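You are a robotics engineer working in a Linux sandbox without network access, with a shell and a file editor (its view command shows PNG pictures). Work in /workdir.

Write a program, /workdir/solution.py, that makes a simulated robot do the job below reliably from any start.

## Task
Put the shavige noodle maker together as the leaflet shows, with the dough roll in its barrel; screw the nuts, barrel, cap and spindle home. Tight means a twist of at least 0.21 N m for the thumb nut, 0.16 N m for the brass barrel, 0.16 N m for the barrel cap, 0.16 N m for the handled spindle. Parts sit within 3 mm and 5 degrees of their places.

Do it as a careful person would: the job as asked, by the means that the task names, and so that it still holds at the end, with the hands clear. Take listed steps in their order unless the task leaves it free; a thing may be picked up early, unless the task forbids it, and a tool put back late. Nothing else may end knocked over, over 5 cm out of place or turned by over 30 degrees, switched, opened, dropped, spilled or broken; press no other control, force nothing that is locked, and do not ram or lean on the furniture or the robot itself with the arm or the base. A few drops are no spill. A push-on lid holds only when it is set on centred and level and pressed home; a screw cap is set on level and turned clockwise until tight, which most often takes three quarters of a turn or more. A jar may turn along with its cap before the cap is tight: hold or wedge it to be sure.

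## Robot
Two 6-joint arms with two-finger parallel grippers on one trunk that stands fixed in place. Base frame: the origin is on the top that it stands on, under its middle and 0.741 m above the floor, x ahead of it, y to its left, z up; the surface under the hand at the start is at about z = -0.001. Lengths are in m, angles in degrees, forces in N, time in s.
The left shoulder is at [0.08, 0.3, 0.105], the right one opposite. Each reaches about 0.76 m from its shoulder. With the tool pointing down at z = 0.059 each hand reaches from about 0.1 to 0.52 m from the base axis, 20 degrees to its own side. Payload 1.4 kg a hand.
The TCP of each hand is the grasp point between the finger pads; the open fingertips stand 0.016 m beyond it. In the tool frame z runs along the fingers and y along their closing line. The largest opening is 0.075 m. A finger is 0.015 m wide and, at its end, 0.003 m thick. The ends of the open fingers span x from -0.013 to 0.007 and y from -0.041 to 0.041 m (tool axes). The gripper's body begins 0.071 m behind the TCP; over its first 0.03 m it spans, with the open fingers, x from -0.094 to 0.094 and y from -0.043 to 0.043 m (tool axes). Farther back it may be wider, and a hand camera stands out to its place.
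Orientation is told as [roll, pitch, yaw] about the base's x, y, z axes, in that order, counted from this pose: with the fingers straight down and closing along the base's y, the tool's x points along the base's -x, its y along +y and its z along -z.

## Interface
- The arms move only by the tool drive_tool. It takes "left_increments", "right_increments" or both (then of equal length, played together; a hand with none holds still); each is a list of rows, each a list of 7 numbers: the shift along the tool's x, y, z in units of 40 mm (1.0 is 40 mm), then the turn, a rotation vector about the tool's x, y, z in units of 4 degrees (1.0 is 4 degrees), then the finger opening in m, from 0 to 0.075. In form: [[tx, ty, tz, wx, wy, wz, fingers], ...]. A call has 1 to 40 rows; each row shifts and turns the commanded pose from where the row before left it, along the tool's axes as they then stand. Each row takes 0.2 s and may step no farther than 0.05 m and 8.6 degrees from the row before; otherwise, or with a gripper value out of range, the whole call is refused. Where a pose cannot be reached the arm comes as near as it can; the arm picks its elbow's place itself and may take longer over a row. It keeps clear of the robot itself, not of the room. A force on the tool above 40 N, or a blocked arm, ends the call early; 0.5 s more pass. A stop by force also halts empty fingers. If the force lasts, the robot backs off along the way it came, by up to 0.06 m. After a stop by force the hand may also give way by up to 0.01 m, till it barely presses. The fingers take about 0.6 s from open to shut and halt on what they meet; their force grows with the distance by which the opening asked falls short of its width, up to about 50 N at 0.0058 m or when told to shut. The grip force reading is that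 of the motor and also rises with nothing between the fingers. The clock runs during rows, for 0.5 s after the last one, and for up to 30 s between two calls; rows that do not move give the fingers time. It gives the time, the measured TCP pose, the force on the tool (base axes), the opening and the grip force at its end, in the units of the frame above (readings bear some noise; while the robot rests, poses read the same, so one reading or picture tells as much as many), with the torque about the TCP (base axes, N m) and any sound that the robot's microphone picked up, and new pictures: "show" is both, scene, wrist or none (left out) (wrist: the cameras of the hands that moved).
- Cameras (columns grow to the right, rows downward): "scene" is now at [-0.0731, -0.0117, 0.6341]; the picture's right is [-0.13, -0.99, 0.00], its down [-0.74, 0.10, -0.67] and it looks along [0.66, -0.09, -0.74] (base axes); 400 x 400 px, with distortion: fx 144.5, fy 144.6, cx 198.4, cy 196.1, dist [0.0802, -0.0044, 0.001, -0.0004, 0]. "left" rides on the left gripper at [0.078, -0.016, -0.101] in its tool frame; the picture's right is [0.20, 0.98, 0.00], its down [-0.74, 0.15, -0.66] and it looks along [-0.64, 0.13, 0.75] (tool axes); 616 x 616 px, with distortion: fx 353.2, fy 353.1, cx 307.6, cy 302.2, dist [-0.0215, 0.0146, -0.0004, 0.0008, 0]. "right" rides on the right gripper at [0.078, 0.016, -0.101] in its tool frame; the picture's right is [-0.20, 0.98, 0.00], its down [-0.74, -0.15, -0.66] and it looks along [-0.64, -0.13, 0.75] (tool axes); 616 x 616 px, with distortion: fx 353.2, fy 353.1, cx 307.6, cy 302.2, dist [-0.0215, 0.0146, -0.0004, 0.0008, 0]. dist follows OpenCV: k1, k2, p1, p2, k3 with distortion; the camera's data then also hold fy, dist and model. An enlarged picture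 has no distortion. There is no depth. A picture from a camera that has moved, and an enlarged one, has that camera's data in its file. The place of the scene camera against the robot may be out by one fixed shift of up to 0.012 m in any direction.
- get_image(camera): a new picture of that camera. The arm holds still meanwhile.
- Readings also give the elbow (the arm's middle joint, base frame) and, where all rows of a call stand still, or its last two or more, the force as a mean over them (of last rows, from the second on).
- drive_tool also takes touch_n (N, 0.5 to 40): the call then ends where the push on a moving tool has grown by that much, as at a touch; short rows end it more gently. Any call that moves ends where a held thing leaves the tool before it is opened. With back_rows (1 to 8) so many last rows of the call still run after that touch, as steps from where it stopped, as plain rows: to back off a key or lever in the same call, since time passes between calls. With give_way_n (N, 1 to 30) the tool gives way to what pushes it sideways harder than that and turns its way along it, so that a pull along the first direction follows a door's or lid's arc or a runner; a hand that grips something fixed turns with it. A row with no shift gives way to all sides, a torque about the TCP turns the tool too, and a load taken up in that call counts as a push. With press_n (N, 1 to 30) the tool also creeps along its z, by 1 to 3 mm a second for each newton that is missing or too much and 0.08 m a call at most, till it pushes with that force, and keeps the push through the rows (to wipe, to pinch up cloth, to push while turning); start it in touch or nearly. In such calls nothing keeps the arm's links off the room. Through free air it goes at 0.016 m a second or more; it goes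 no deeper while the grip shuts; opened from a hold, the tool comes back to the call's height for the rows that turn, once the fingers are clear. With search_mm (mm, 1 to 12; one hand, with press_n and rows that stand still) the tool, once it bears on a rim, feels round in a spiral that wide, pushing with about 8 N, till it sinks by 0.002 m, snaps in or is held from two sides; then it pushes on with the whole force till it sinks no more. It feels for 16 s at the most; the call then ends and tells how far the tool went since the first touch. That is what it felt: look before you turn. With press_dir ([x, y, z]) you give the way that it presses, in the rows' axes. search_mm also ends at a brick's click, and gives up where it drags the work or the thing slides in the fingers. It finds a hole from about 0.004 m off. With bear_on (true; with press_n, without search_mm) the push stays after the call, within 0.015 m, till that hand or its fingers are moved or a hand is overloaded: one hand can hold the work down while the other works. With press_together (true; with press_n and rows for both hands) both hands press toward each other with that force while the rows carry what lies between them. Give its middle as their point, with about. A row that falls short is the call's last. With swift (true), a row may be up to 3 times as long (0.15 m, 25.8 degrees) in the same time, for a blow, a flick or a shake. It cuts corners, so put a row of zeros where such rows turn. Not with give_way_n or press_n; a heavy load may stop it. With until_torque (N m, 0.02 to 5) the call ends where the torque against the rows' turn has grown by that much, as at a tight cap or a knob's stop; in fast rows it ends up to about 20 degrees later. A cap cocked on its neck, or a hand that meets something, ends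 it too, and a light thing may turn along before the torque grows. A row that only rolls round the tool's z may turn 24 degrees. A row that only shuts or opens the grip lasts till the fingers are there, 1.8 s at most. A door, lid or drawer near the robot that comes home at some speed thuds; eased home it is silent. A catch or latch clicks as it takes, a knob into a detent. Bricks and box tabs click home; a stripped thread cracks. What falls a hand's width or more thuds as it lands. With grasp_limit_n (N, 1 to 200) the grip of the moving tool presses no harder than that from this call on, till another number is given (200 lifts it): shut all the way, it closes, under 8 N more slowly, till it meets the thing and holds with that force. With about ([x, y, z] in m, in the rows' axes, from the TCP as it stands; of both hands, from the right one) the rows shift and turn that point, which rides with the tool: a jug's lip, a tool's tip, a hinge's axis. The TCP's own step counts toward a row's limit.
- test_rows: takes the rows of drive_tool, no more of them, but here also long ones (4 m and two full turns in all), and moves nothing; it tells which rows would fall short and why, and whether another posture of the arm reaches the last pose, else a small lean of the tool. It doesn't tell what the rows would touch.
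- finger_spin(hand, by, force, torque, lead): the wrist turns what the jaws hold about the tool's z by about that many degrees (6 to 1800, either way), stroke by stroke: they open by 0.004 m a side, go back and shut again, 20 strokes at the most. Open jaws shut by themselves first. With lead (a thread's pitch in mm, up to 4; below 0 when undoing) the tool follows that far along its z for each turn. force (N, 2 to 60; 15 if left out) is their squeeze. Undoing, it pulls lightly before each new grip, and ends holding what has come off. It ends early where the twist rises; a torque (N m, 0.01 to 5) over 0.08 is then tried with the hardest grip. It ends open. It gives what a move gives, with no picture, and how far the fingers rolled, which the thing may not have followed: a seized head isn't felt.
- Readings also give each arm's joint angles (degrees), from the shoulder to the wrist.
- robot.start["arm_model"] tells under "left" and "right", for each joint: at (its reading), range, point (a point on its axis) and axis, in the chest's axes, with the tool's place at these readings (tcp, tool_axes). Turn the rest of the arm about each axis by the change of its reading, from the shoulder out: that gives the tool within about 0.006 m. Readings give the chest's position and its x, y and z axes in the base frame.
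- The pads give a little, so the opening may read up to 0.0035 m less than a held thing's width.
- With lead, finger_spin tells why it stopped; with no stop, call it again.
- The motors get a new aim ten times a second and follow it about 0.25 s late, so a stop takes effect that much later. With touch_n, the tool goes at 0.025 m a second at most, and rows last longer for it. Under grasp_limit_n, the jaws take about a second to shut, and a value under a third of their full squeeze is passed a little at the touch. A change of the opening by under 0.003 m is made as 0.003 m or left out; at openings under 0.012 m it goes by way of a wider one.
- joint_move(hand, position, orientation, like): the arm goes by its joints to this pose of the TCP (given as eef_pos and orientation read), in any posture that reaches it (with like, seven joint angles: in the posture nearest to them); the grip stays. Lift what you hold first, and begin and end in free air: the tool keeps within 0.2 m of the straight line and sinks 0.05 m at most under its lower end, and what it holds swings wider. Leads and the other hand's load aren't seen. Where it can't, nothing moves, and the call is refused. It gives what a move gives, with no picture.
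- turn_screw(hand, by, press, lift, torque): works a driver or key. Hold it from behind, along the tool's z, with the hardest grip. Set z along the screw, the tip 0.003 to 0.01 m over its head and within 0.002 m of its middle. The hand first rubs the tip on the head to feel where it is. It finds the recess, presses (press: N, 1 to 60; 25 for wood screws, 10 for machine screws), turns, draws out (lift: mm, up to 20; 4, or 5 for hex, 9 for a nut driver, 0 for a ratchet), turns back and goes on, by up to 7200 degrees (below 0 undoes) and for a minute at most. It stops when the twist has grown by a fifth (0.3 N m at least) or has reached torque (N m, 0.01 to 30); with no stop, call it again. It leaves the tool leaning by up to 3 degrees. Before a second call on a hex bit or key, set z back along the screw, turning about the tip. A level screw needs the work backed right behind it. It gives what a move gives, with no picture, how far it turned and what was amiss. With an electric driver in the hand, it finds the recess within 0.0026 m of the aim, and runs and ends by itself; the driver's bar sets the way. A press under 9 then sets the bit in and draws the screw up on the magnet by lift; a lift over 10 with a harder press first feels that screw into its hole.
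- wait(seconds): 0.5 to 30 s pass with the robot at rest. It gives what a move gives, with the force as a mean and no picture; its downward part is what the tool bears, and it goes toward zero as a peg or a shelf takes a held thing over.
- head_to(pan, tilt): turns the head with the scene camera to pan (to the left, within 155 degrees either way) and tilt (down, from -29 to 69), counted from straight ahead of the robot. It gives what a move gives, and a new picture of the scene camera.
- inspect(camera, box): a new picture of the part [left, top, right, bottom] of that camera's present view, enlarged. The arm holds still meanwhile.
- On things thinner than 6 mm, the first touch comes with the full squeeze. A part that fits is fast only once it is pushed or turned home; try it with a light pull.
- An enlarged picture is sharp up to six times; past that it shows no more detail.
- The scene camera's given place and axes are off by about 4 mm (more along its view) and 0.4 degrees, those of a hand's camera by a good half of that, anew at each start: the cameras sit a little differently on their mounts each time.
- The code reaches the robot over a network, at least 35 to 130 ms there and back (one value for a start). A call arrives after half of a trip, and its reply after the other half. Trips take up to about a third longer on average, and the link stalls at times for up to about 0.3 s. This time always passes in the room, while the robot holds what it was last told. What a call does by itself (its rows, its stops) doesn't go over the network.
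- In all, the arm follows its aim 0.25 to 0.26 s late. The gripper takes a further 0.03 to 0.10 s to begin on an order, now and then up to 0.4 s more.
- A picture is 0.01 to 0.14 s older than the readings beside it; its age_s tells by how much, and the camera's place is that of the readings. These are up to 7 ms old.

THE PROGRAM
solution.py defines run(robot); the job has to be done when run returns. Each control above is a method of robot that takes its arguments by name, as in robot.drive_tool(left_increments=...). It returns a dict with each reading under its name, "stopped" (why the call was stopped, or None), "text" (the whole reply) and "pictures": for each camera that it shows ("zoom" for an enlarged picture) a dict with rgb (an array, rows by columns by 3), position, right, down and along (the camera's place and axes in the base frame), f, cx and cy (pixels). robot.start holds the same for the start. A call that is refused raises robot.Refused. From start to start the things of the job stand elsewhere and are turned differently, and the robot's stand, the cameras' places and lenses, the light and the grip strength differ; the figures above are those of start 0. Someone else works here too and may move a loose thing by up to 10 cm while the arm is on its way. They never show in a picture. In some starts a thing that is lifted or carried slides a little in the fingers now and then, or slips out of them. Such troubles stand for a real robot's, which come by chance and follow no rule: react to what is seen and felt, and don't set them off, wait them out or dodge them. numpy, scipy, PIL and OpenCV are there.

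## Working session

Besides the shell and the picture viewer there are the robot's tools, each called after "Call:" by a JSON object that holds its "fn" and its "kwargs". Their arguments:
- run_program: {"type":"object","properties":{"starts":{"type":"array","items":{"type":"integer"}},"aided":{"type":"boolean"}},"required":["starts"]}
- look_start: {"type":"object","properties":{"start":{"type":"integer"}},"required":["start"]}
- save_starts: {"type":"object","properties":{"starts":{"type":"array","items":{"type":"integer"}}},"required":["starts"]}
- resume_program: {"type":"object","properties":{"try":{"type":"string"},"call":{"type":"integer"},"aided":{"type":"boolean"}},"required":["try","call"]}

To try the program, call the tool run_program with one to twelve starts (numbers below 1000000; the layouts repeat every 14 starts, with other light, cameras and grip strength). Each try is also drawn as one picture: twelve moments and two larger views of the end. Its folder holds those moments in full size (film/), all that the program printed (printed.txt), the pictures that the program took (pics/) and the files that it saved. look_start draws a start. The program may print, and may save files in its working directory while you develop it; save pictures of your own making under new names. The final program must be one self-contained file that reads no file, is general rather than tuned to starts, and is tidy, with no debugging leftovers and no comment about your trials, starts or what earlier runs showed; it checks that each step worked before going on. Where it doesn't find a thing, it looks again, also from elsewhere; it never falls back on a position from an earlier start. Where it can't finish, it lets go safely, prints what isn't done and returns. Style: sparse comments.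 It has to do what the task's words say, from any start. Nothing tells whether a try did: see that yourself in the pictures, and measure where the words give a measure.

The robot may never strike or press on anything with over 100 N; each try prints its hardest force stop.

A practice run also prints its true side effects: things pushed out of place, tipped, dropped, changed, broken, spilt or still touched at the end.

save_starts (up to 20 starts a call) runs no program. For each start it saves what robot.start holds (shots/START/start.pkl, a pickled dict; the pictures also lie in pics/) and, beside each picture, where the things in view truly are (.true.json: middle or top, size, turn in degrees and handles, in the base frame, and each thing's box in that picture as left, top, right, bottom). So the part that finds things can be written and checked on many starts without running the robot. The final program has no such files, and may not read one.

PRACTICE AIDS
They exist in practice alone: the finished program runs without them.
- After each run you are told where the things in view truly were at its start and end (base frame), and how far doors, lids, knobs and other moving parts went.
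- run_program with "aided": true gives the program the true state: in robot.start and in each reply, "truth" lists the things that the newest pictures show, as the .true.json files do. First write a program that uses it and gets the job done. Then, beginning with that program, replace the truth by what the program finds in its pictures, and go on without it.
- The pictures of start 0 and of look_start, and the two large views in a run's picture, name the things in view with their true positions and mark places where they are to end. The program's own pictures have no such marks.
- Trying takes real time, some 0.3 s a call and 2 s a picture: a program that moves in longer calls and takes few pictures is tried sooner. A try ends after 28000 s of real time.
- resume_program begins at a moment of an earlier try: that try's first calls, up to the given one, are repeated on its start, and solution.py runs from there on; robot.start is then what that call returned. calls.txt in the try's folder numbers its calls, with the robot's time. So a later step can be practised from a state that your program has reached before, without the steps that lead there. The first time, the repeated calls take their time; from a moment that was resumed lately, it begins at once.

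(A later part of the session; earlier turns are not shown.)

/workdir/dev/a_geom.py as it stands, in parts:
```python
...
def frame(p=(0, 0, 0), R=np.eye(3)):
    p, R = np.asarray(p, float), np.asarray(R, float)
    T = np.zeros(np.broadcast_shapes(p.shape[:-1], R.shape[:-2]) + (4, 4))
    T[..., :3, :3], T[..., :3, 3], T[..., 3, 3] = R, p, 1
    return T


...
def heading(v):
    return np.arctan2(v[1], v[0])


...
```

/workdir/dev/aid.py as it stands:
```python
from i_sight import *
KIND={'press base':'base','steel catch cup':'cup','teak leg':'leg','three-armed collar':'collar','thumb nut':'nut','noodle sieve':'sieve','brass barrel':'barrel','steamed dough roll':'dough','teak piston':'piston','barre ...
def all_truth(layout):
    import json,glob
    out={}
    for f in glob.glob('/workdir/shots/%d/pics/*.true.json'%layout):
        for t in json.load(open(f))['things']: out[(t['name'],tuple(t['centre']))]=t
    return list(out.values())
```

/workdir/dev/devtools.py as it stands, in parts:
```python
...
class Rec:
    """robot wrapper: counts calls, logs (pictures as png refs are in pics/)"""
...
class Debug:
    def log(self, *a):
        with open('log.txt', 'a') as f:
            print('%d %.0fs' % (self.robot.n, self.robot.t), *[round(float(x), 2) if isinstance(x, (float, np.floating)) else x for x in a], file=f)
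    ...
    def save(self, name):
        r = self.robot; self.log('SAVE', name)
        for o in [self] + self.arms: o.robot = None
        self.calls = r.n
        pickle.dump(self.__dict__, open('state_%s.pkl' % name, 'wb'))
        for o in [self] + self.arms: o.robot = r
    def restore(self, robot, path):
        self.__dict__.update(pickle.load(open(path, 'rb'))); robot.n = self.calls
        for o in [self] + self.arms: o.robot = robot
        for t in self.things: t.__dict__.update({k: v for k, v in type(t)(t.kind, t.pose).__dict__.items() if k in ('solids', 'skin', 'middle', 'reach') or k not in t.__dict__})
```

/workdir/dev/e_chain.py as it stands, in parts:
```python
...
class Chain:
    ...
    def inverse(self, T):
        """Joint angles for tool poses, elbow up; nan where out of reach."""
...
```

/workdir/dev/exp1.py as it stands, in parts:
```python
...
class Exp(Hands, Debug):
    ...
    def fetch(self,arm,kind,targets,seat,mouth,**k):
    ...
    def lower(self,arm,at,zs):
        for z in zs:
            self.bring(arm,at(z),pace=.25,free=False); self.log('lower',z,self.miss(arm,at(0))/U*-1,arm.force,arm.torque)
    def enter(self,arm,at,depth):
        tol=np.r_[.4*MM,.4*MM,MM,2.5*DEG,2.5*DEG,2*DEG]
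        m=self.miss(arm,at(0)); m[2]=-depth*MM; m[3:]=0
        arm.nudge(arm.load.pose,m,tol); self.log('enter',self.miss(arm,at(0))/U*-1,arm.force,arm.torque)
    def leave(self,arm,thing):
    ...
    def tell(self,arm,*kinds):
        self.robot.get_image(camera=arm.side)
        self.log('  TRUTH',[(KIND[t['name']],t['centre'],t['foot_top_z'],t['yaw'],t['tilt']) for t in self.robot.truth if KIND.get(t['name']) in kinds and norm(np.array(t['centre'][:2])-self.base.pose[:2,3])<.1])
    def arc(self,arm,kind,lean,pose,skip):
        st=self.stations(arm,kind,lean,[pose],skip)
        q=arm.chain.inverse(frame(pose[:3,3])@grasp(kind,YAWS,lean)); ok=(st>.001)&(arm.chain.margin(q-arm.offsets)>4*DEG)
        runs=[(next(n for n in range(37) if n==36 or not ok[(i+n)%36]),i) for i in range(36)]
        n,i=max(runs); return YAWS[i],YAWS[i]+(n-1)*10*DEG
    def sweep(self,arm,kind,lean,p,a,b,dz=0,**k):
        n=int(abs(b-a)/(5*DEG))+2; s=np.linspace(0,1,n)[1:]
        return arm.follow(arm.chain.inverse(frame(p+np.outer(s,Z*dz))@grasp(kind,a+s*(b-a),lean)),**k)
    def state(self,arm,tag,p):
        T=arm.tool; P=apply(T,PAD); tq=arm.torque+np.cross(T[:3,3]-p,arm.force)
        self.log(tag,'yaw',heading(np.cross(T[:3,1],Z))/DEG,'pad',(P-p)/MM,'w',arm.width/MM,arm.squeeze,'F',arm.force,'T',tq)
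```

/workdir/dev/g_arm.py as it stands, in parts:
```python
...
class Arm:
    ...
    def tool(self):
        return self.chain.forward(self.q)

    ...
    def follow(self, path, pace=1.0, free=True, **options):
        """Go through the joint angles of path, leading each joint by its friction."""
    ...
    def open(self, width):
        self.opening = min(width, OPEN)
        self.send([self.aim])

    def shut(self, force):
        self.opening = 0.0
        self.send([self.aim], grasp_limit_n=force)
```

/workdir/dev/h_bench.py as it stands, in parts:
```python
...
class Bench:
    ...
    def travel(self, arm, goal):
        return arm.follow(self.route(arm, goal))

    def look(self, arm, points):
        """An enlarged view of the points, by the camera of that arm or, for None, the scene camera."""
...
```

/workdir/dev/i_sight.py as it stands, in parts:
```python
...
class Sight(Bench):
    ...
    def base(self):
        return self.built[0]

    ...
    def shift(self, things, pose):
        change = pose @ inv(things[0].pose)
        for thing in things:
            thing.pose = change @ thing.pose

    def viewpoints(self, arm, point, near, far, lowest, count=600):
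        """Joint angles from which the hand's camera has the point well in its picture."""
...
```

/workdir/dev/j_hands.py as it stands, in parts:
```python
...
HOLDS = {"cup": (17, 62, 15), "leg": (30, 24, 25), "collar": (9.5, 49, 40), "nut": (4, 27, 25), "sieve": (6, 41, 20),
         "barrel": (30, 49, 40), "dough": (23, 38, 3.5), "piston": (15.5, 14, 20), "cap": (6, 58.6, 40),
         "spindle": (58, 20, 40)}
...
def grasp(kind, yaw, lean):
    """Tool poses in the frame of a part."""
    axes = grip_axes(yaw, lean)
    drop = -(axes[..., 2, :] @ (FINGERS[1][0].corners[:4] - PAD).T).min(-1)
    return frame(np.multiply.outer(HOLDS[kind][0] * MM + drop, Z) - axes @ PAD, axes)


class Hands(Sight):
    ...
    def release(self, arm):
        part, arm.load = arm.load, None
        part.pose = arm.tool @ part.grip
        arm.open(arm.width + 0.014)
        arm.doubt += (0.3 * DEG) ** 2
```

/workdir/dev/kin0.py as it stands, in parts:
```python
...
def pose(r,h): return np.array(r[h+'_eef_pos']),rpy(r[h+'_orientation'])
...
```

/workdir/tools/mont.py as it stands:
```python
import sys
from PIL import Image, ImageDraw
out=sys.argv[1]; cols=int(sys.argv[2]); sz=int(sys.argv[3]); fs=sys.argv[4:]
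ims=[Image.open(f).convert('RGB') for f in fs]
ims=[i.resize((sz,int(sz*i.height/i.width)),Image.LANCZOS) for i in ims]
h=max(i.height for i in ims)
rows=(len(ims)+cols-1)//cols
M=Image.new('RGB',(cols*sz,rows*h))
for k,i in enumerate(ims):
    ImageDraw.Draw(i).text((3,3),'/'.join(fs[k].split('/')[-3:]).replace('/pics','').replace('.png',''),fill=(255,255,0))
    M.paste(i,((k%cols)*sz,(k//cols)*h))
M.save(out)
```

```bash
cd /workdir && cut -c1-170 runs/018_start10/log.txt; grep -i "sound\|crack" runs/018_start10/calls.log
```

```text
140 186s turn yaw -109.67 pad [ 0.44  0.85 10.71] w 26.9 25.1 F [5.5 0.  0.8] T [-0.07  0.16  0.11]
140 186s z 7.3 None
142 190s back yaw 119.83 pad [ 0.49  1.14 13.98] w 41.9 0.1 F [3.6 0.7 1.6] T [-0.03  0.01 -0.06]
143 190s   TRUTH [('nut', [0.29, -0.279, 0.093], [0.085, 0.101], -60.0, 0)]
145 202s turn yaw -109.34 pad [-1.28 -1.78 12.84] w 26.2 15.1 F [ 3.3 -0.2  3.2] T [-0.25  0.1   0.05]
145 202s z 6.5 None
147 207s back yaw 119.54 pad [ 0.95  0.61 12.76] w 42.2 0.0 F [2.9 1.2 0.6] T [-0.11 -0.01 -0.06]
148 207s   TRUTH [('nut', [0.29, -0.279, 0.092], [0.084, 0.1], 71.0, 0)]
150 213s turn yaw -109.46 pad [-0.43  0.24 11.82] w 27.2 13.6 F [ 3.1 -2.   1.9] T [-0.09  0.03  0.07]
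150 213s z 5.7 None
152 217s back yaw 120.03 pad [-0.02  0.76 12.84] w 42.2 0.1 F [3.7 1.2 1.2] T [ 0.04  0.01 -0.08]
153 217s   TRUTH [('nut', [0.29, -0.279, 0.092], [0.084, 0.1], -158.0, 0)]
155 230s turn yaw -109.34 pad [-1.31 -0.89 11.4 ] w 26.9 13.2 F [-0.3 -1.5  0. ] T [-0.02 -0.11  0.12]
155 230s z 4.91 None
157 234s back yaw 119.83 pad [-0.65  1.   13.5 ] w 41.9 0.1 F [ 0.6  0.1 -0.5] T [ 0.01 -0.07 -0.06]
158 234s   TRUTH [('nut', [0.29, -0.279, 0.091], [0.083, 0.099], -29.0, 0)]
160 241s turn yaw -109.25 pad [-0.62 -0.93 12.31] w 26.2 11.3 F [ 1.2 -2.7  5.3] T [-0.01  0.07  0.1 ]
160 241s z 4.11 None
162 246s back yaw 120.03 pad [-0.76  1.37 12.79] w 42.2 0.0 F [2.5 2.7 0.2] T [-0.1  -0.08 -0.1 ]
163 246s   TRUTH [('nut', [0.29, -0.279, 0.09], [0.082, 0.098], 106.0, 0)]
165 257s turn yaw -109.04 pad [-1.46 -0.98 11.29] w 27.2 13.0 F [ 4.4 -1.6  0.9] T [-0.03 -0.16  0.1 ]
165 257s z 3.31 None
167 261s back yaw 119.64 pad [-0.37  0.61 11.97] w 42.2 0.1 F [4.  0.2 1.8] T [ 0.03  0.07 -0.05]
168 261s   TRUTH [('nut', [0.29, -0.279, 0.089], [0.081, 0.097], -121.0, 0)]
170 269s turn yaw -109.35 pad [-0.43 -1.07 10.9 ] w 27.2 11.3 F [ 6.2 -1.1  1.3] T [-0.01  0.35  0.09]
170 269s z 2.52 None
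172 273s back yaw 120.33 pad [-0.58  1.68 12.01] w 42.2 0.1 F [3.6 3.  1.8] T [-0.15  0.02 -0.11]
173 273s   TRUTH [('nut', [0.29, -0.279, 0.088], [0.08, 0.096], 8.0, 0)]
175 282s turn yaw -109.15 pad [-1.26 -0.74 10.88] w 26.2 10.2 F [ 3.4 -0.1  0.8] T [-0.06  0.1   0.08]
175 282s z 1.72 None
177 287s back yaw 120.13 pad [-1.08  2.29 12.14] w 42.2 0.1 F [4.4 3.1 2.1] T [-0.14  0.03 -0.06]
178 287s   TRUTH [('nut', [0.29, -0.279, 0.088], [0.08, 0.096], 141.0, 0)]
180 300s turn yaw -109.73 pad [-1.93 -1.51 10.88] w 27.2 12.9 F [ 0.3 -2.7  0.1] T [ 0.06 -0.22  0.1 ]
180 300s z 0.92 None
182 304s back yaw 120.03 pad [-0.44  2.31 12.69] w 42.2 0.0 F [2.8 0.5 1.3] T [ 0.03  0.03 -0.05]
183 304s   TRUTH [('nut', [0.29, -0.279, 0.087], [0.079, 0.095], -85.0, 0)]
185 316s turn yaw -109.34 pad [-1.59 -0.9  11.23] w 26.9 12.2 F [ 1.6 -2.2  0.8] T [-0.16 -0.15  0.08]
185 316s z 0.12 None
187 320s back yaw 120.14 pad [-1.87  0.88 11.62] w 41.9 0.1 F [3.7 2.9 2.1] T [-0.02  0.04 -0.07]
188 320s   TRUTH [('nut', [0.29, -0.279, 0.086], [0.078, 0.094], 43.0, 0)]
190 331s turn yaw -71.13 pad [  7.81 -19.59  10.91] w 3.2 0.0 F [ 0.4  0.  -0.9] T [-0.06 -0.09 -0.03]
190 331s z -0.54 stopped in row 25 (right hand): the held thing left the tool; the commanded pose is now the measured one
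191 331s   TRUTH [('nut', [0.29, -0.279, 0.086], [0.078, 0.094], -11.0, 0), ('base', [0.322, -0.337, 0.046], [-0.002, 0.093], -92.0, 0)]
191 331s SAVE seated
194 335s   TRUTH [('nut', [0.29, -0.279, 0.086], [0.078, 0.094], -11.0, 0)]
196 338s step yaw 117.26 pad [-1.94  3.47 12.64] w 27.2 14.1 F [-3.7 -1.8  0.7] T [ 0.1  -0.09  0.2 ]
197 339s step yaw 113.22 pad [-1.5   2.84 12.44] w 27.2 14.0 F [-3.9 -1.1  0.7] T [ 0.12 -0.05  0.21]
198 340s step yaw 108.63 pad [-0.85  2.46 12.39] w 27.2 13.3 F [-7.1 -1.9  1.1] T [ 0.16 -0.18  0.14]
199 342s step yaw 104.81 pad [-0.77  2.28 12.25] w 26.9 12.2 F [-4.4 -1.6  0.5] T [ 0.17 -0.13  0.14]
200 343s step yaw 100.78 pad [-0.7   2.48 12.24] w 26.6 10.2 F [-2.5  0.5  0.2] T [-0.03  0.07  0.06]
201 344s step yaw 97.27 pad [-0.37  3.03 12.22] w 26.2 9.6 F [-1.9 -0.6 -0.1] T [0.   0.17 0.1 ]
202 345s step yaw 94.47 pad [-0.35  3.39 12.21] w 26.2 15.2 F [-2.3 -0.3  1.3] T [0.06 0.24 0.2 ]
203 346s step yaw 90.25 pad [ 0.19  4.22 11.92] w 26.6 16.6 F [-2.3 -0.5  0. ] T [0.08 0.16 0.26]
204 346s   TRUTH [('nut', [0.29, -0.279, 0.086], [0.078, 0.094], -11.0, 0), ('base', [0.322, -0.337, 0.046], [-0.002, 0.093], -92.0, 0)]
207 348s   TRUTH [('nut', [0.29, -0.279, 0.086], [0.078, 0.094], -11.0, 0)]
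209 351s step yaw 117.34 pad [-1.02  1.2  10.41] w 26.9 26.3 F [-4.6 -1.5  0.5] T [ 0.19 -0.28  0.31]
210 352s step yaw 113.34 pad [-0.81  1.01 10.29] w 27.2 26.3 F [-5.3 -3.1 -0.1] T [ 0.18 -0.16  0.25]
211 353s step yaw 109.62 pad [-0.55  0.72 10.17] w 26.9 25.2 F [-3.4 -1.7 -0.4] T [0.   0.03 0.23]
212 354s step yaw 105.29 pad [-0.83  0.56 10.19] w 26.6 24.3 F [-1.7 -0.8  0.1] T [-0.07  0.06  0.14]
213 355s step yaw 100.75 pad [-0.88  0.77 10.29] w 26.2 22.0 F [-1.4 -0.6  0. ] T [-0.08  0.11  0.04]
214 356s step yaw 97.4 pad [-0.65  1.15 10.2 ] w 26.2 22.0 F [-3.3 -0.6  0.7] T [ 0.11 -0.09  0.19]
215 358s step yaw 94.37 pad [-0.13  1.59 10.58] w 26.2 21.8 F [ 1.5 -1.1  1.1] T [0.05 0.21 0.5 ]
216 359s step yaw 91.25 pad [-0.11  2.09 10.46] w 26.2 21.3 F [-2.7 -0.4  0.1] T [0.12 0.27 0.41]
217 359s   TRUTH [('nut', [0.29, -0.279, 0.086], [0.078, 0.094], -14.0, 0), ('base', [0.322, -0.337, 0.046], [-0.002, 0.093], -92.0, 0)]
220 361s   TRUTH [('nut', [0.29, -0.279, 0.086], [0.078, 0.094], -14.0, 0)]
222 364s step yaw 118.45 pad [-0.59  0.51 10.67] w 26.6 52.7 F [-8.3 -2.7  1. ] T [ 0.06 -0.64  0.57]
223 365s step yaw 115.65 pad [-0.93  0.93 10.56] w 26.6 53.1 F [-2.6 -2.8 -0.1] T [-0.06  0.28  0.49]
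224 366s step yaw 111.23 pad [-0.49  0.61 10.67] w 26.6 53.4 F [-4.8 -3.4 -0.4] T [ 0.28 -0.25  0.62]
225 367s step yaw 107.39 pad [-0.41  0.35 10.61] w 26.9 52.7 F [-2.6 -1.7  0.1] T [-0.04  0.07  0.55]
226 368s step yaw 102.55 pad [-0.2  -0.34 10.62] w 26.9 52.9 F [-4.7 -2.1 -0.3] T [ 0.16 -0.04  0.47]
227 369s step yaw 98.47 pad [-0.05  0.44 10.54] w 26.6 52.9 F [-3.3 -0.9 -0.9] T [ 0.03 -0.04  0.3 ]
228 370s step yaw 93.62 pad [-0.03  1.22 10.54] w 26.2 52.1 F [-0.9 -0.2 -0.5] T [ 0.04 -0.05  0.29]
229 372s step yaw 89.4 pad [-0.18  2.   10.24] w 25.9 50.0 F [-2.4 -0.3 -0.2] T [-0.    0.21  0.15]
230 372s   TRUTH [('nut', [0.29, -0.279, 0.086], [0.078, 0.094], -21.0, 0), ('base', [0.322, -0.337, 0.046], [-0.002, 0.093], -92.0, 0)]
230 372s SAVE end
```

```bash
cd /workdir
cat > solution.py <<'EOF'
import sys; sys.path.insert(0,'/workdir/dev')
from exp1 import *
def run(robot):
    e=Exp.__new__(Exp); e.restore(Rec(robot),'../018_start10/state_end.pkl'); arm=e.arms[1]; th=e.things[[k for k,t in enumerate(e.things) if t.kind=='nut'][0]]
    th.grip=inv(arm.tool)@e.base.pose@e.seat; arm.load=th
    collar=e.built[-1]; B=[e.base,collar]
    try:
        e.leave(arm,th)
        for q in e.viewpoints(arm,collar.centre,.16,.22,.17,3000)[:3]:
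            e.travel(arm,q); e.look(arm,collar.centre+np.array(box((-.03,.03),(-.03,.03),(-.01,.01))))
        th,at=e.fetch(arm,'sieve',B,frame(Z*.087),5); e.enter(arm,at,7); e.tell(arm,'sieve'); e.leave(arm,th)
        e.save('sieve')
        th,at=e.fetch(arm,'barrel',B+[th],frame(Z*.080),20,screw=True); e.enter(arm,at,10); e.tell(arm,'barrel')
        e.lower(arm,at,(8,)); e.tell(arm,'barrel'); e.lower(arm,at,(2,)); e.tell(arm,'barrel')
        e.save('barrel_on')
    finally: e.save('end')
EOF
```

```text
(no output)
```

Call:
{"fn": "resume_program", "kwargs": {"try": "018_start10", "call": 230, "aided": true}}

```text
start 10: the program ran to its end; ended at 425 s after 49 calls; force stops 0; side effects: sp barrel is still touched; picture: runs/019_start10/film.png
truly, at the start (base frame, m): steel catch cup middle [0.058, -0.578, 0.013], turned -86.0 degrees; teak leg middle [0.243, -0.066, 0.028], turned 138.0 degrees; teak leg middle [0.42, -0.02, 0.028], turned -164.0 degrees; teak leg middle [0.222, -0.191, 0.028], turned 34.0 degrees; three-armed collar middle [0.424, -0.134, 0.008], turned -13.0 degrees; noodle sieve middle [0.211, -0.526, 0.004], turned 36.0 degrees; steamed dough roll middle [0.446, -0.312, 0.016], turned -173.0 degrees; teak piston middle [0.16, -0.649, 0.011], turned -163.0 degrees; thumb nut middle [0.251, -0.015, 0.006], turned 111.0 degrees; thumb nut middle [0.168, -0.1, 0.006], turned -85.0 degrees; thumb nut middle [0.155, -0.446, 0.006], turned -122.0 degrees; brass barrel middle [0.321, -0.475, 0.036], turned 100.0 degrees; barrel cap middle [0.291, -0.581, 0.019], turned 82.0 degrees; handled spindle middle [0.405, -0.646, 0.037], turned -2.0 degrees; chilli powder cup middle [0.411, 0.215, 0.018], turned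 88.0 degrees; round spice tin middle [0.341, 0.372, 0.031], turned -92.0 degrees
truly, at the end (base frame, m): steel catch cup middle [0.321, -0.337, 0.025], turned 11.0 degrees; teak leg middle [0.388, -0.339, 0.04], turned 71.0 degrees; teak leg middle [0.29, -0.279, 0.04], turned 154.0 degrees; teak leg middle [0.287, -0.393, 0.04], turned -21.0 degrees; three-armed collar middle [0.339, -0.338, 0.08], turned -92.0 degrees; steamed dough roll middle [0.446, -0.312, 0.016], turned -173.0 degrees; teak piston middle [0.16, -0.649, 0.011], turned -163.0 degrees; thumb nut middle [0.29, -0.279, 0.086], turned -21.0 degrees; thumb nut middle [0.168, -0.1, 0.006], turned -85.0 degrees; brass barrel middle [0.322, -0.337, 0.122], turned 132.0 degrees; barrel cap middle [0.291, -0.581, 0.019], turned 82.0 degrees; handled spindle middle [0.405, -0.646, 0.037], turned -2.0 degrees; press base middle [0.322, -0.337, 0.046], turned -92.0 degrees; blue saucer middle [0.443, -0.501, 0.0], turned 88.0 degrees; leaflet middle [0.629, -0.294, 0.131], turned -89.0 degrees; spindle holder middle [0.439, -0.654, 0.016], turned 80.0 degrees
```

```bash
cd /workdir && cut -c1-200 runs/019_start10/log.txt; grep -i "sound\|crack" runs/019_start10/calls.log; ls runs/019_start10/pics | head -8
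```

```text
232 373s    placed nut score 0.78 seen 1.00 [ 0.11 -0.61  0.15 -0.45 -0.2  -0.  ]
233 373s placed nut [-32.87  56.55  80.15  -0.51   0.19  91.59] [([0.29, -0.279, 0.086], [0.078, 0.094], 0), ([0.168, -0.1, 0.006], [-0.002, 0.014], 0), ([0.322, -0.337, 0.046], [-0.002, 0.093], 0)]
240 384s choose sieve 0.0 (18, 35, np.float64(11.931797110229565)) [ 2  2  2  2  2  2  2  2  2  2  2  2 -9 -9 -9 -9 -9 -9 -9 -9 -9 -9 -9  2  2  2  2  2  2  2  2  2  2  2  2  2]
242 387s    check sieve score 0.77 seen 1.00 [ 1.16 -2.21  2.49 -0.29 -0.15 -0.  ]
243 390s at grasp [ 3.09 -1.97  1.33 -0.19 -1.04 -0.28]
244 390s    check sieve score 0.68 seen 1.00 [ 0.19  0.6  -0.39  0.13 -0.    0.  ]
244 390s miss [ 3.27 -1.43  0.95 -0.08 -1.02 -0.29]
245 391s miss [ 0.34 -0.23  1.65  0.19 -0.14 -0.16]
246 392s miss [ 1.11  0.1   1.21  0.33 -0.22  0.04]
248 395s shut 40.6 16.0
249 396s lifted 40.6 16.0 [ 0.1 -1.8 -1.6] [-0.1  -0.17 -0.49 -0.27  0.29  0.06]
251 400s    held sieve score 0.71 seen 0.94 [-0.6  -0.8  -0.28  0.02 -0.05  0.  ]
251 400s    target base score 0.68 seen 0.71 [-0.92  0.13  0.4  -0.13  0.26 -0.18]
253 401s    held sieve score 0.73 seen 0.94 [-0.12  0.04  0.16  0.03  0.16 -0.  ]
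253 401s    target base score 0.68 seen 0.70 [ 1.69 -0.72  0.01 -0.06 -0.3  -0.11]
253 401s align [ 1.54 -1.79 -1.74 -0.39 -0.45  0.  ]
255 403s    held sieve score 0.74 seen 0.95 [ 0.07  0.01 -0.09 -0.   -0.13 -0.  ]
255 403s    target base score 0.67 seen 0.73 [-0.07  0.57 -0.33  0.05  0.02  0.06]
255 403s align [ 0.36 -0.25  0.09 -0.39 -0.37  0.  ]
256 404s enter [ 0.15 -0.01  1.77  0.55  1.52  0.  ] [-2.8  0.4  0.7] [-0.04 -0.02 -0.04]
257 404s   TRUTH [('sieve', [0.323, -0.338, 0.092], [0.086, 0.098], 83.0, 0)]
259 405s    placed sieve score 0.72 seen 1.00 [ 0.16  0.14  0.11 -0.6  -1.55  0.  ]
260 405s placed sieve [  0.31   0.14  88.88  -0.04   0.08 174.09] [([0.323, -0.338, 0.092], [0.086, 0.098], 0), ([0.322, -0.337, 0.046], [-0.002, 0.093], 0)]
261 407s SAVE sieve
261 407s choose barrel 0.0 (13, 35, np.float64(11.927039613302714)) [13 13 13 13 13 13 13 13 12 12 12 12 -9 -9 -9 -9 -9 -9 -9 -9 -9 -9 -9 13 13 12 12 12 12 12 12 12 12 12 13 13]
263 410s    check barrel score 0.77 seen 1.00 [ 1.53 -2.5   0.05 -0.18  0.03  0.  ]
264 412s at grasp [ 0.83  0.29  0.36 -0.09 -0.01  0.12]
265 412s    check barrel score 0.72 seen 1.00 [ 0.32  0.55  0.33  0.12 -0.11 -0.  ]
265 412s miss [ 0.84  0.91  0.36  0.03 -0.12  0.12]
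266 414s shut 48.6 36.8
267 416s lifted 48.6 36.4 [-1.  -0.2 -5.5] [-0.42 -0.89 -1.15  0.52  0.21  0.18]
269 418s    held barrel score 0.71 seen 0.99 [-0.56 -0.72 -0.09 -0.23 -0.09  0.  ]
269 418s    target base score 0.67 seen 0.55 [-0.39  0.25  0.48 -0.04 -0.01  0.15]
271 420s    held barrel score 0.74 seen 0.99 [ 0.11  0.03 -0.01  0.05 -0.06 -0.  ]
271 420s    target base score 0.68 seen 0.51 [ 0.4  -0.08 -0.09 -0.06 -0.08 -0.06]
271 420s align [-0.64 -1.47 -2.85 -0.43  0.18 -0.  ]
273 421s    held barrel score 0.72 seen 0.99 [-0.03 -0.04  0.03 -0.03  0.02 -0.  ]
273 421s    target base score 0.67 seen 0.52 [-1.18  0.34  0.08  0.07  0.16  0.13]
273 421s align [-0.45 -0.02 -1.45 -0.46 -0.19  0.  ]
274 422s enter [-0.48  0.01 14.31  0.85  2.6  -0.  ] [-3.  -0.6 -4.5] [ 0.03  0.   -0.03]
275 422s   TRUTH [('barrel', [0.323, -0.338, 0.13], [0.091, 0.17], 132.0, 3)]
276 423s lower 8 [ 1.03  0.19  8.16 -0.06 -0.2   0.  ] [ 5.8 -2.3 -1.1] [0.06 0.03 0.03]
277 423s   TRUTH [('barrel', [0.322, -0.338, 0.123], [0.086, 0.161], 132.0, 0)]
278 425s lower 2 [ 1.52 -0.23  5.95 -0.17 -0.26  0.  ] [ 5.  -0.7  3.4] [-0.08  0.11 -0.02]
279 425s   TRUTH [('barrel', [0.322, -0.337, 0.122], [0.084, 0.159], 132.0, 0)]
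279 425s SAVE barrel_on
279 425s SAVE end
270_right.json
270_right.png
272_zoom.json
272_zoom.png
273_right.json
273_right.png
277_zoom.json
277_zoom.png
```

```bash
cd /workdir && python3 tools/mont.py v/a.png 3 400 runs/019_start10/pics/277_zoom.png $(ls runs/019_start10/pics/*zoom.png | sed -n '3,4p') && cat >> dev/exp1.py <<'EOF'
    def wind(self,arm,kind,z,pitch,strokes,F,torque=.2,pace=dict(pace=2.5,swift=True),gapw=.016):
        th=arm.load; p=(self.base.pose@self.seat)[:3,3]; e=self
        lo,hi=e.arc(arm,kind,e.lean,frame(p+Z*z),[th]); e.log('arc',lo/DEG,hi/DEG)
        now=lambda: lo-20*DEG+(heading(np.cross(arm.tool[:3,1],Z))-lo+20*DEG)%(2*np.pi)
        def back(): arm.open(HOLDS[kind][1]*MM+gapw); e.sweep(arm,kind,e.lean,p+Z*z,now(),hi,pace=3,swift=True); e.tell(arm,kind,'base')
        for k in range(strokes):
            yaw=now()
            st=e.sweep(arm,kind,e.lean,p+Z*z,yaw,lo,-(yaw-lo)/(2*np.pi)*pitch,free=False,until_torque=torque,**pace); e.state(arm,'turn',p+Z*z)
            z-=(yaw-now())/(2*np.pi)*pitch; e.log('z',z/MM,st)
            if st: break
            back(); arm.shut(F)
        e.z=z; e.lohi=lo,hi
    def probe(self,arm,kind,forces,n=6,gapw=.016):
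        e=self; z=e.z; lo,hi=e.lohi; p=(self.base.pose@self.seat)[:3,3]; mid=(lo+hi)/2
        now=lambda: lo-20*DEG+(heading(np.cross(arm.tool[:3,1],Z))-lo+20*DEG)%(2*np.pi)
        for F in forces:
            arm.open(HOLDS[kind][1]*MM+gapw); e.sweep(arm,kind,e.lean,p+Z*z,now(),mid,pace=3,swift=True);  e.tell(arm,kind,'base'); arm.shut(F)
            for k in range(n):
                q=arm.chain.inverse(frame(p+Z*z)@grasp(kind,mid-(k+1)*4*DEG,e.lean)); arm.follow([q],free=False); e.state(arm,'step',p+Z*z)
        e.tell(arm,kind,'base')
EOF
cat > solution.py <<'EOF'
import sys; sys.path.insert(0,'/workdir/dev')
from exp1 import *
def run(robot):
    e=Exp.__new__(Exp); e.restore(Rec(robot),'../019_start10/state_end.pkl'); arm=e.arms[1]
    try:
        e.wind(arm,'barrel',.006,.003,9,30); e.save('seated')
        e.probe(arm,'barrel',(15,30,50))
    finally: e.save('end')
EOF
```

```text
(no output)
```

Call:
{"fn": "resume_program", "kwargs": {"try": "019_start10", "call": 279, "aided": true}}

```text
start 10: the program ran to its end; ended at 497 s after 47 calls; force stops 0; side effects: sp barrel is still touched; picture: runs/020_start10/film.png
truly, at the start (base frame, m): steel catch cup middle [0.058, -0.578, 0.013], turned -86.0 degrees; teak leg middle [0.243, -0.066, 0.028], turned 138.0 degrees; teak leg middle [0.42, -0.02, 0.028], turned -164.0 degrees; teak leg middle [0.222, -0.191, 0.028], turned 34.0 degrees; three-armed collar middle [0.424, -0.134, 0.008], turned -13.0 degrees; noodle sieve middle [0.211, -0.526, 0.004], turned 36.0 degrees; steamed dough roll middle [0.446, -0.312, 0.016], turned -173.0 degrees; teak piston middle [0.16, -0.649, 0.011], turned -163.0 degrees; thumb nut middle [0.251, -0.015, 0.006], turned 111.0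 degrees; thumb nut middle [0.168, -0.1, 0.006], turned -85.0 degrees; thumb nut middle [0.155, -0.446, 0.006], turned -122.0 degrees; brass barrel middle [0.321, -0.475, 0.036], turned 100.0 degrees; barrel cap middle [0.291, -0.581, 0.019], turned 82.0 degrees; handled spindle middle [0.405, -0.646, 0.037], turned -2.0 degrees; chilli powder cup middle [0.411, 0.215, 0.018], turned 88.0 degrees; round spice tin middle [0.341, 0.372, 0.031], turned -92.0 degrees
truly, at the end (base frame, m): steel catch cup middle [0.321, -0.337, 0.025], turned 4.0 degrees; teak leg middle [0.298, -0.275, 0.04], turned 146.0 degrees; teak leg middle [0.28, -0.387, 0.04], turned -29.0 degrees; three-armed collar middle [0.339, -0.34, 0.08], turned -100.0 degrees; steamed dough roll middle [0.446, -0.312, 0.016], turned -173.0 degrees; teak piston middle [0.16, -0.649, 0.011], turned -163.0 degrees; thumb nut middle [0.299, -0.275, 0.086], turned -29.0 degrees; thumb nut middle [0.168, -0.1, 0.006], turned -85.0 degrees; brass barrel middle [0.322, -0.337, 0.116], turned 124.0 degrees; barrel cap middle [0.291, -0.581, 0.019], turned 82.0 degrees; handled spindle middle [0.405, -0.646, 0.037], turned -2.0 degrees; press base middle [0.322, -0.337, 0.046], turned -99.0 degrees; blue saucer middle [0.443, -0.501, 0.0], turned 88.0 degrees; leaflet middle [0.629, -0.294, 0.131], turned -89.0 degrees; spindle holder middle [0.439, -0.654, 0.016], turned 80.0 degrees; masoor dal cup middle [0.327, 0.058, 0.018], turned 88.0 degrees
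```

```bash
cd /workdir && cut -c1-200 runs/020_start10/log.txt; grep -i "sound\|crack" runs/020_start10/calls.log
```

```text
279 0s arc 230.0 470.0
280 428s turn yaw -129.35 pad [ 0.92  1.06 36.04] w 48.6 37.0 F [ 5.7 -1.2 -3. ] T [-0.1   0.23  0.07]
280 428s z 4.99 None
283 433s   TRUTH [('barrel', [0.322, -0.337, 0.121], [0.083, 0.158], 12.0, 0), ('base', [0.322, -0.337, 0.046], [-0.002, 0.093], -92.0, 0)]
285 441s turn yaw -129.84 pad [-1.7  -2.05 41.17] w 48.0 31.6 F [ 3.4 -4.7  4.5] T [0.31 0.3  0.1 ]
285 441s z 2.99 None
288 446s   TRUTH [('barrel', [0.322, -0.337, 0.119], [0.081, 0.156], 129.0, 0), ('base', [0.322, -0.337, 0.046], [-0.002, 0.093], -92.0, 0)]
290 454s turn yaw -129.66 pad [-1.09 -1.53 39.27] w 48.6 25.9 F [ 4.6 -3.7  3.5] T [0.2  0.42 0.11]
290 454s z 0.99 None
293 459s   TRUTH [('barrel', [0.322, -0.337, 0.117], [0.079, 0.154], -112.0, 0), ('base', [0.322, -0.337, 0.046], [-0.002, 0.093], -92.0, 0)]
295 463s turn yaw -1.56 pad [ 5.42  0.31 39.4 ] w 48.0 29.5 F [ 0.2 -1.   3. ] T [ 0.23 -0.19 -0.23]
295 463s z 0.06 stopped in row 9 (right hand): the torque grew by the amount asked; the commanded pose is now the measured one
295 463s SAVE seated
298 465s   TRUTH [('barrel', [0.322, -0.337, 0.116], [0.078, 0.153], 143.0, 0), ('base', [0.322, -0.337, 0.046], [-0.002, 0.093], -92.0, 0)]
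300 469s step yaw -11.92 pad [ 0.4  -0.95 37.6 ] w 48.6 16.3 F [ 1.2 -0.8  1. ] T [0.19 0.14 0.31]
301 470s step yaw -15.32 pad [ 0.31 -0.67 37.81] w 48.6 16.1 F [ 3.3 -0.9  0.9] T [0.22 0.08 0.33]
302 471s step yaw -19.41 pad [-0.01 -0.78 37.66] w 48.6 16.5 F [-0.1  0.7 -0.4] T [-0.01 -0.06  0.35]
303 472s step yaw -23.41 pad [ 0.5  -0.83 37.74] w 48.6 17.4 F [ 4.8 -0.4  2.6] T [0.05 0.32 0.36]
304 473s step yaw -27.41 pad [ 0.83 -0.99 37.86] w 48.6 17.8 F [4.7 0.2 2.1] T [0.02 0.12 0.34]
305 474s step yaw -32.21 pad [ 1.63 -1.31 38.05] w 48.6 16.0 F [4.2 0.6 1. ] T [0.01 0.17 0.23]
308 476s   TRUTH [('barrel', [0.322, -0.337, 0.116], [0.078, 0.153], 132.0, 0), ('base', [0.322, -0.337, 0.046], [-0.002, 0.093], -92.0, 0)]
310 480s step yaw -12.32 pad [-0.23 -0.73 37.44] w 48.3 25.5 F [-0.5  1.3 -1.1] T [0.05 0.02 0.18]
311 480s step yaw -14.42 pad [ 0.2  -0.73 37.66] w 48.0 30.3 F [3.1 1.5 0.8] T [0.   0.26 0.57]
312 482s step yaw -16.22 pad [ 0.52 -0.89 37.83] w 48.0 31.0 F [ 5.8 -0.1  1.7] T [-0.18  0.2   0.83]
313 483s step yaw -20.31 pad [-0.01 -0.75 37.72] w 48.6 33.6 F [ 4.2 -0.6  1. ] T [0.27 0.02 0.84]
314 485s step yaw -25.51 pad [ 0.22 -0.5  37.61] w 48.6 31.8 F [ 1.5 -1.1  0.4] T [ 0.2  -0.12  0.55]
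315 486s step yaw -30.31 pad [ 0.86 -0.88 37.63] w 48.6 31.7 F [ 1.4 -1.2  0.8] T [ 0.2  -0.05  0.47]
318 488s   TRUTH [('barrel', [0.322, -0.337, 0.116], [0.078, 0.153], 132.0, 0), ('base', [0.322, -0.337, 0.046], [-0.002, 0.093], -92.0, 0)]
320 491s step yaw -11.22 pad [ 0.   -0.86 37.75] w 48.3 52.7 F [ 1.9 -0.5  0.7] T [0.2  0.04 0.4 ]
321 492s step yaw -14.62 pad [ 0.68 -0.32 37.93] w 48.0 50.9 F [ 4.4 -0.3  1.7] T [-0.06  0.22  0.58]
322 493s step yaw -14.92 pad [ 0.57 -1.09 37.92] w 48.0 50.8 F [ 3.8 -1.4  2. ] T [0.19 0.25 0.96]
323 494s step yaw -17.92 pad [-0.31 -0.8  37.77] w 48.0 51.4 F [-0.2  0.7 -2.1] T [0.02 0.01 1.32]
324 496s step yaw -22.31 pad [ 0.33 -1.08 37.78] w 48.0 52.5 F [2.4 0.7 0.1] T [-0.12  0.1   1.14]
325 497s step yaw -26.01 pad [ 0.65 -0.54 37.69] w 48.3 52.4 F [ 5.  -0.6  0.6] T [0.19 0.18 1.16]
326 497s   TRUTH [('barrel', [0.322, -0.337, 0.116], [0.078, 0.153], 124.0, 0), ('base', [0.322, -0.337, 0.046], [-0.002, 0.093], -99.0, 0)]
326 497s SAVE end
```

View /workdir/v/a.png

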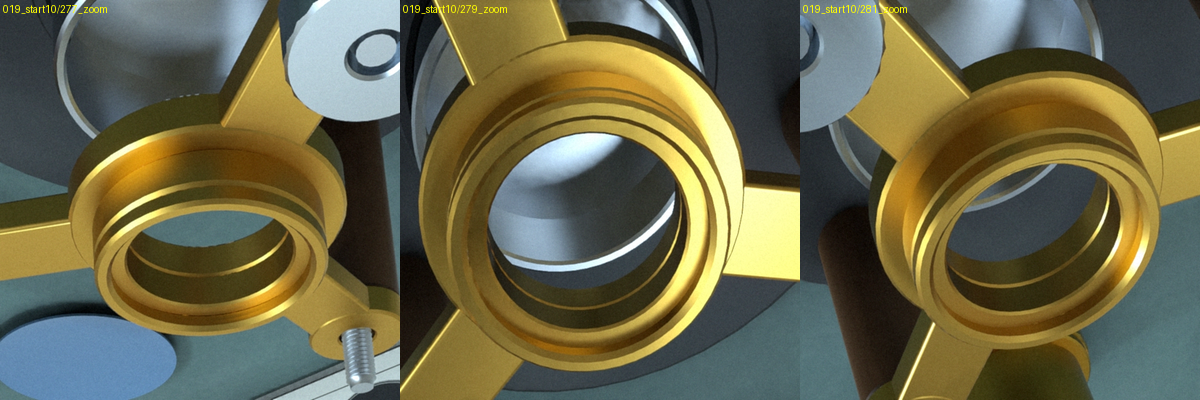

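```bash
cd /workdir
cat > solution.py <<'EOF'
import sys; sys.path.insert(0,'/workdir/dev')
from exp1 import *
def run(robot):
    e=Exp.__new__(Exp); e.restore(Rec(robot),'../020_start10/state_end.pkl'); arm=e.arms[1]; th=arm.load
    e.shift(e.built,e.base.pose@frame(R=rot(Z*-7.5*DEG)))
    th.grip=inv(arm.tool)@e.base.pose@e.seat
    B=[e.base]+[t for t in e.built if t.kind in('collar','nut')]+[th]
    try:
        e.leave(arm,th)
        th,at=e.fetch(arm,'dough',B,frame(Z*.100),55); e.enter(arm,at,9); e.lower(arm,at,(36,)); e.tell(arm,'dough'); e.release(arm); th.pose=at(0); e.leave(arm,th)
        e.save('dough')
        th,at=e.fetch(arm,'piston',B,frame(Z*.136),19); e.enter(arm,at,8); e.lower(arm,at,(7,)); e.tell(arm,'piston'); e.release(arm); th.pose=at(0); e.leave(arm,th)
        e.save('piston')
        th,at=e.fetch(arm,'cap',B,frame(Z*.140),22,screw=True); e.enter(arm,at,12); e.tell(arm,'cap')
        e.lower(arm,at,(8,)); e.tell(arm,'cap'); e.lower(arm,at,(2,)); e.tell(arm,'cap')
        e.save('cap_on')
    finally: e.save('end')
EOF
```

```text
(no output)
```

Call:
{"fn": "resume_program", "kwargs": {"try": "020_start10", "call": 326, "aided": true}}

```text
start 10: the program ran to its end; ended at 586 s after 92 calls; force stops 0; side effects: none; picture: runs/021_start10/film.png
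truly, at the start (base frame, m): steel catch cup middle [0.058, -0.578, 0.013], turned -86.0 degrees; teak leg middle [0.243, -0.066, 0.028], turned 138.0 degrees; teak leg middle [0.42, -0.02, 0.028], turned -164.0 degrees; teak leg middle [0.222, -0.191, 0.028], turned 34.0 degrees; three-armed collar middle [0.424, -0.134, 0.008], turned -13.0 degrees; noodle sieve middle [0.211, -0.526, 0.004], turned 36.0 degrees; steamed dough roll middle [0.446, -0.312, 0.016], turned -173.0 degrees; teak piston middle [0.16, -0.649, 0.011], turned -163.0 degrees; thumb nut middle [0.251, -0.015, 0.006], turned 111.0 degrees; thumb nut middle [0.168, -0.1, 0.006], turned -85.0 degrees; thumb nut middle [0.155, -0.446, 0.006], turned -122.0 degrees; brass barrel middle [0.321, -0.475, 0.036], turned 100.0 degrees; barrel cap middle [0.291, -0.581, 0.019], turned 82.0 degrees; handled spindle middle [0.405, -0.646, 0.037], turned -2.0 degrees; chilli powder cup middle [0.411, 0.215, 0.018], turned 88.0 degrees; round spice tin middle [0.341, 0.372, 0.031], turned -92.0 degrees
truly, at the end (base frame, m): steel catch cup middle [0.321, -0.337, 0.025], turned 4.0 degrees; teak leg middle [0.298, -0.275, 0.04], turned 146.0 degrees; teak leg middle [0.28, -0.387, 0.04], turned -29.0 degrees; three-armed collar middle [0.339, -0.34, 0.08], turned -100.0 degrees; teak piston middle [0.323, -0.338, 0.147], turned -101.0 degrees; thumb nut middle [0.299, -0.275, 0.086], turned -29.0 degrees; thumb nut middle [0.168, -0.1, 0.006], turned -85.0 degrees; thumb nut middle [0.155, -0.446, 0.006], turned -122.0 degrees; brass barrel middle [0.322, -0.337, 0.116], turned 124.0 degrees; barrel cap middle [0.368, -0.504, 0.021], turned 131.0 degrees; handled spindle middle [0.405, -0.646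, 0.037], turned -2.0 degrees; press base middle [0.322, -0.337, 0.046], turned -99.0 degrees; blue saucer middle [0.443, -0.501, 0.0], turned 88.0 degrees; leaflet middle [0.629, -0.294, 0.131], turned -89.0 degrees; spindle holder middle [0.439, -0.654, 0.016], turned 80.0 degrees
```

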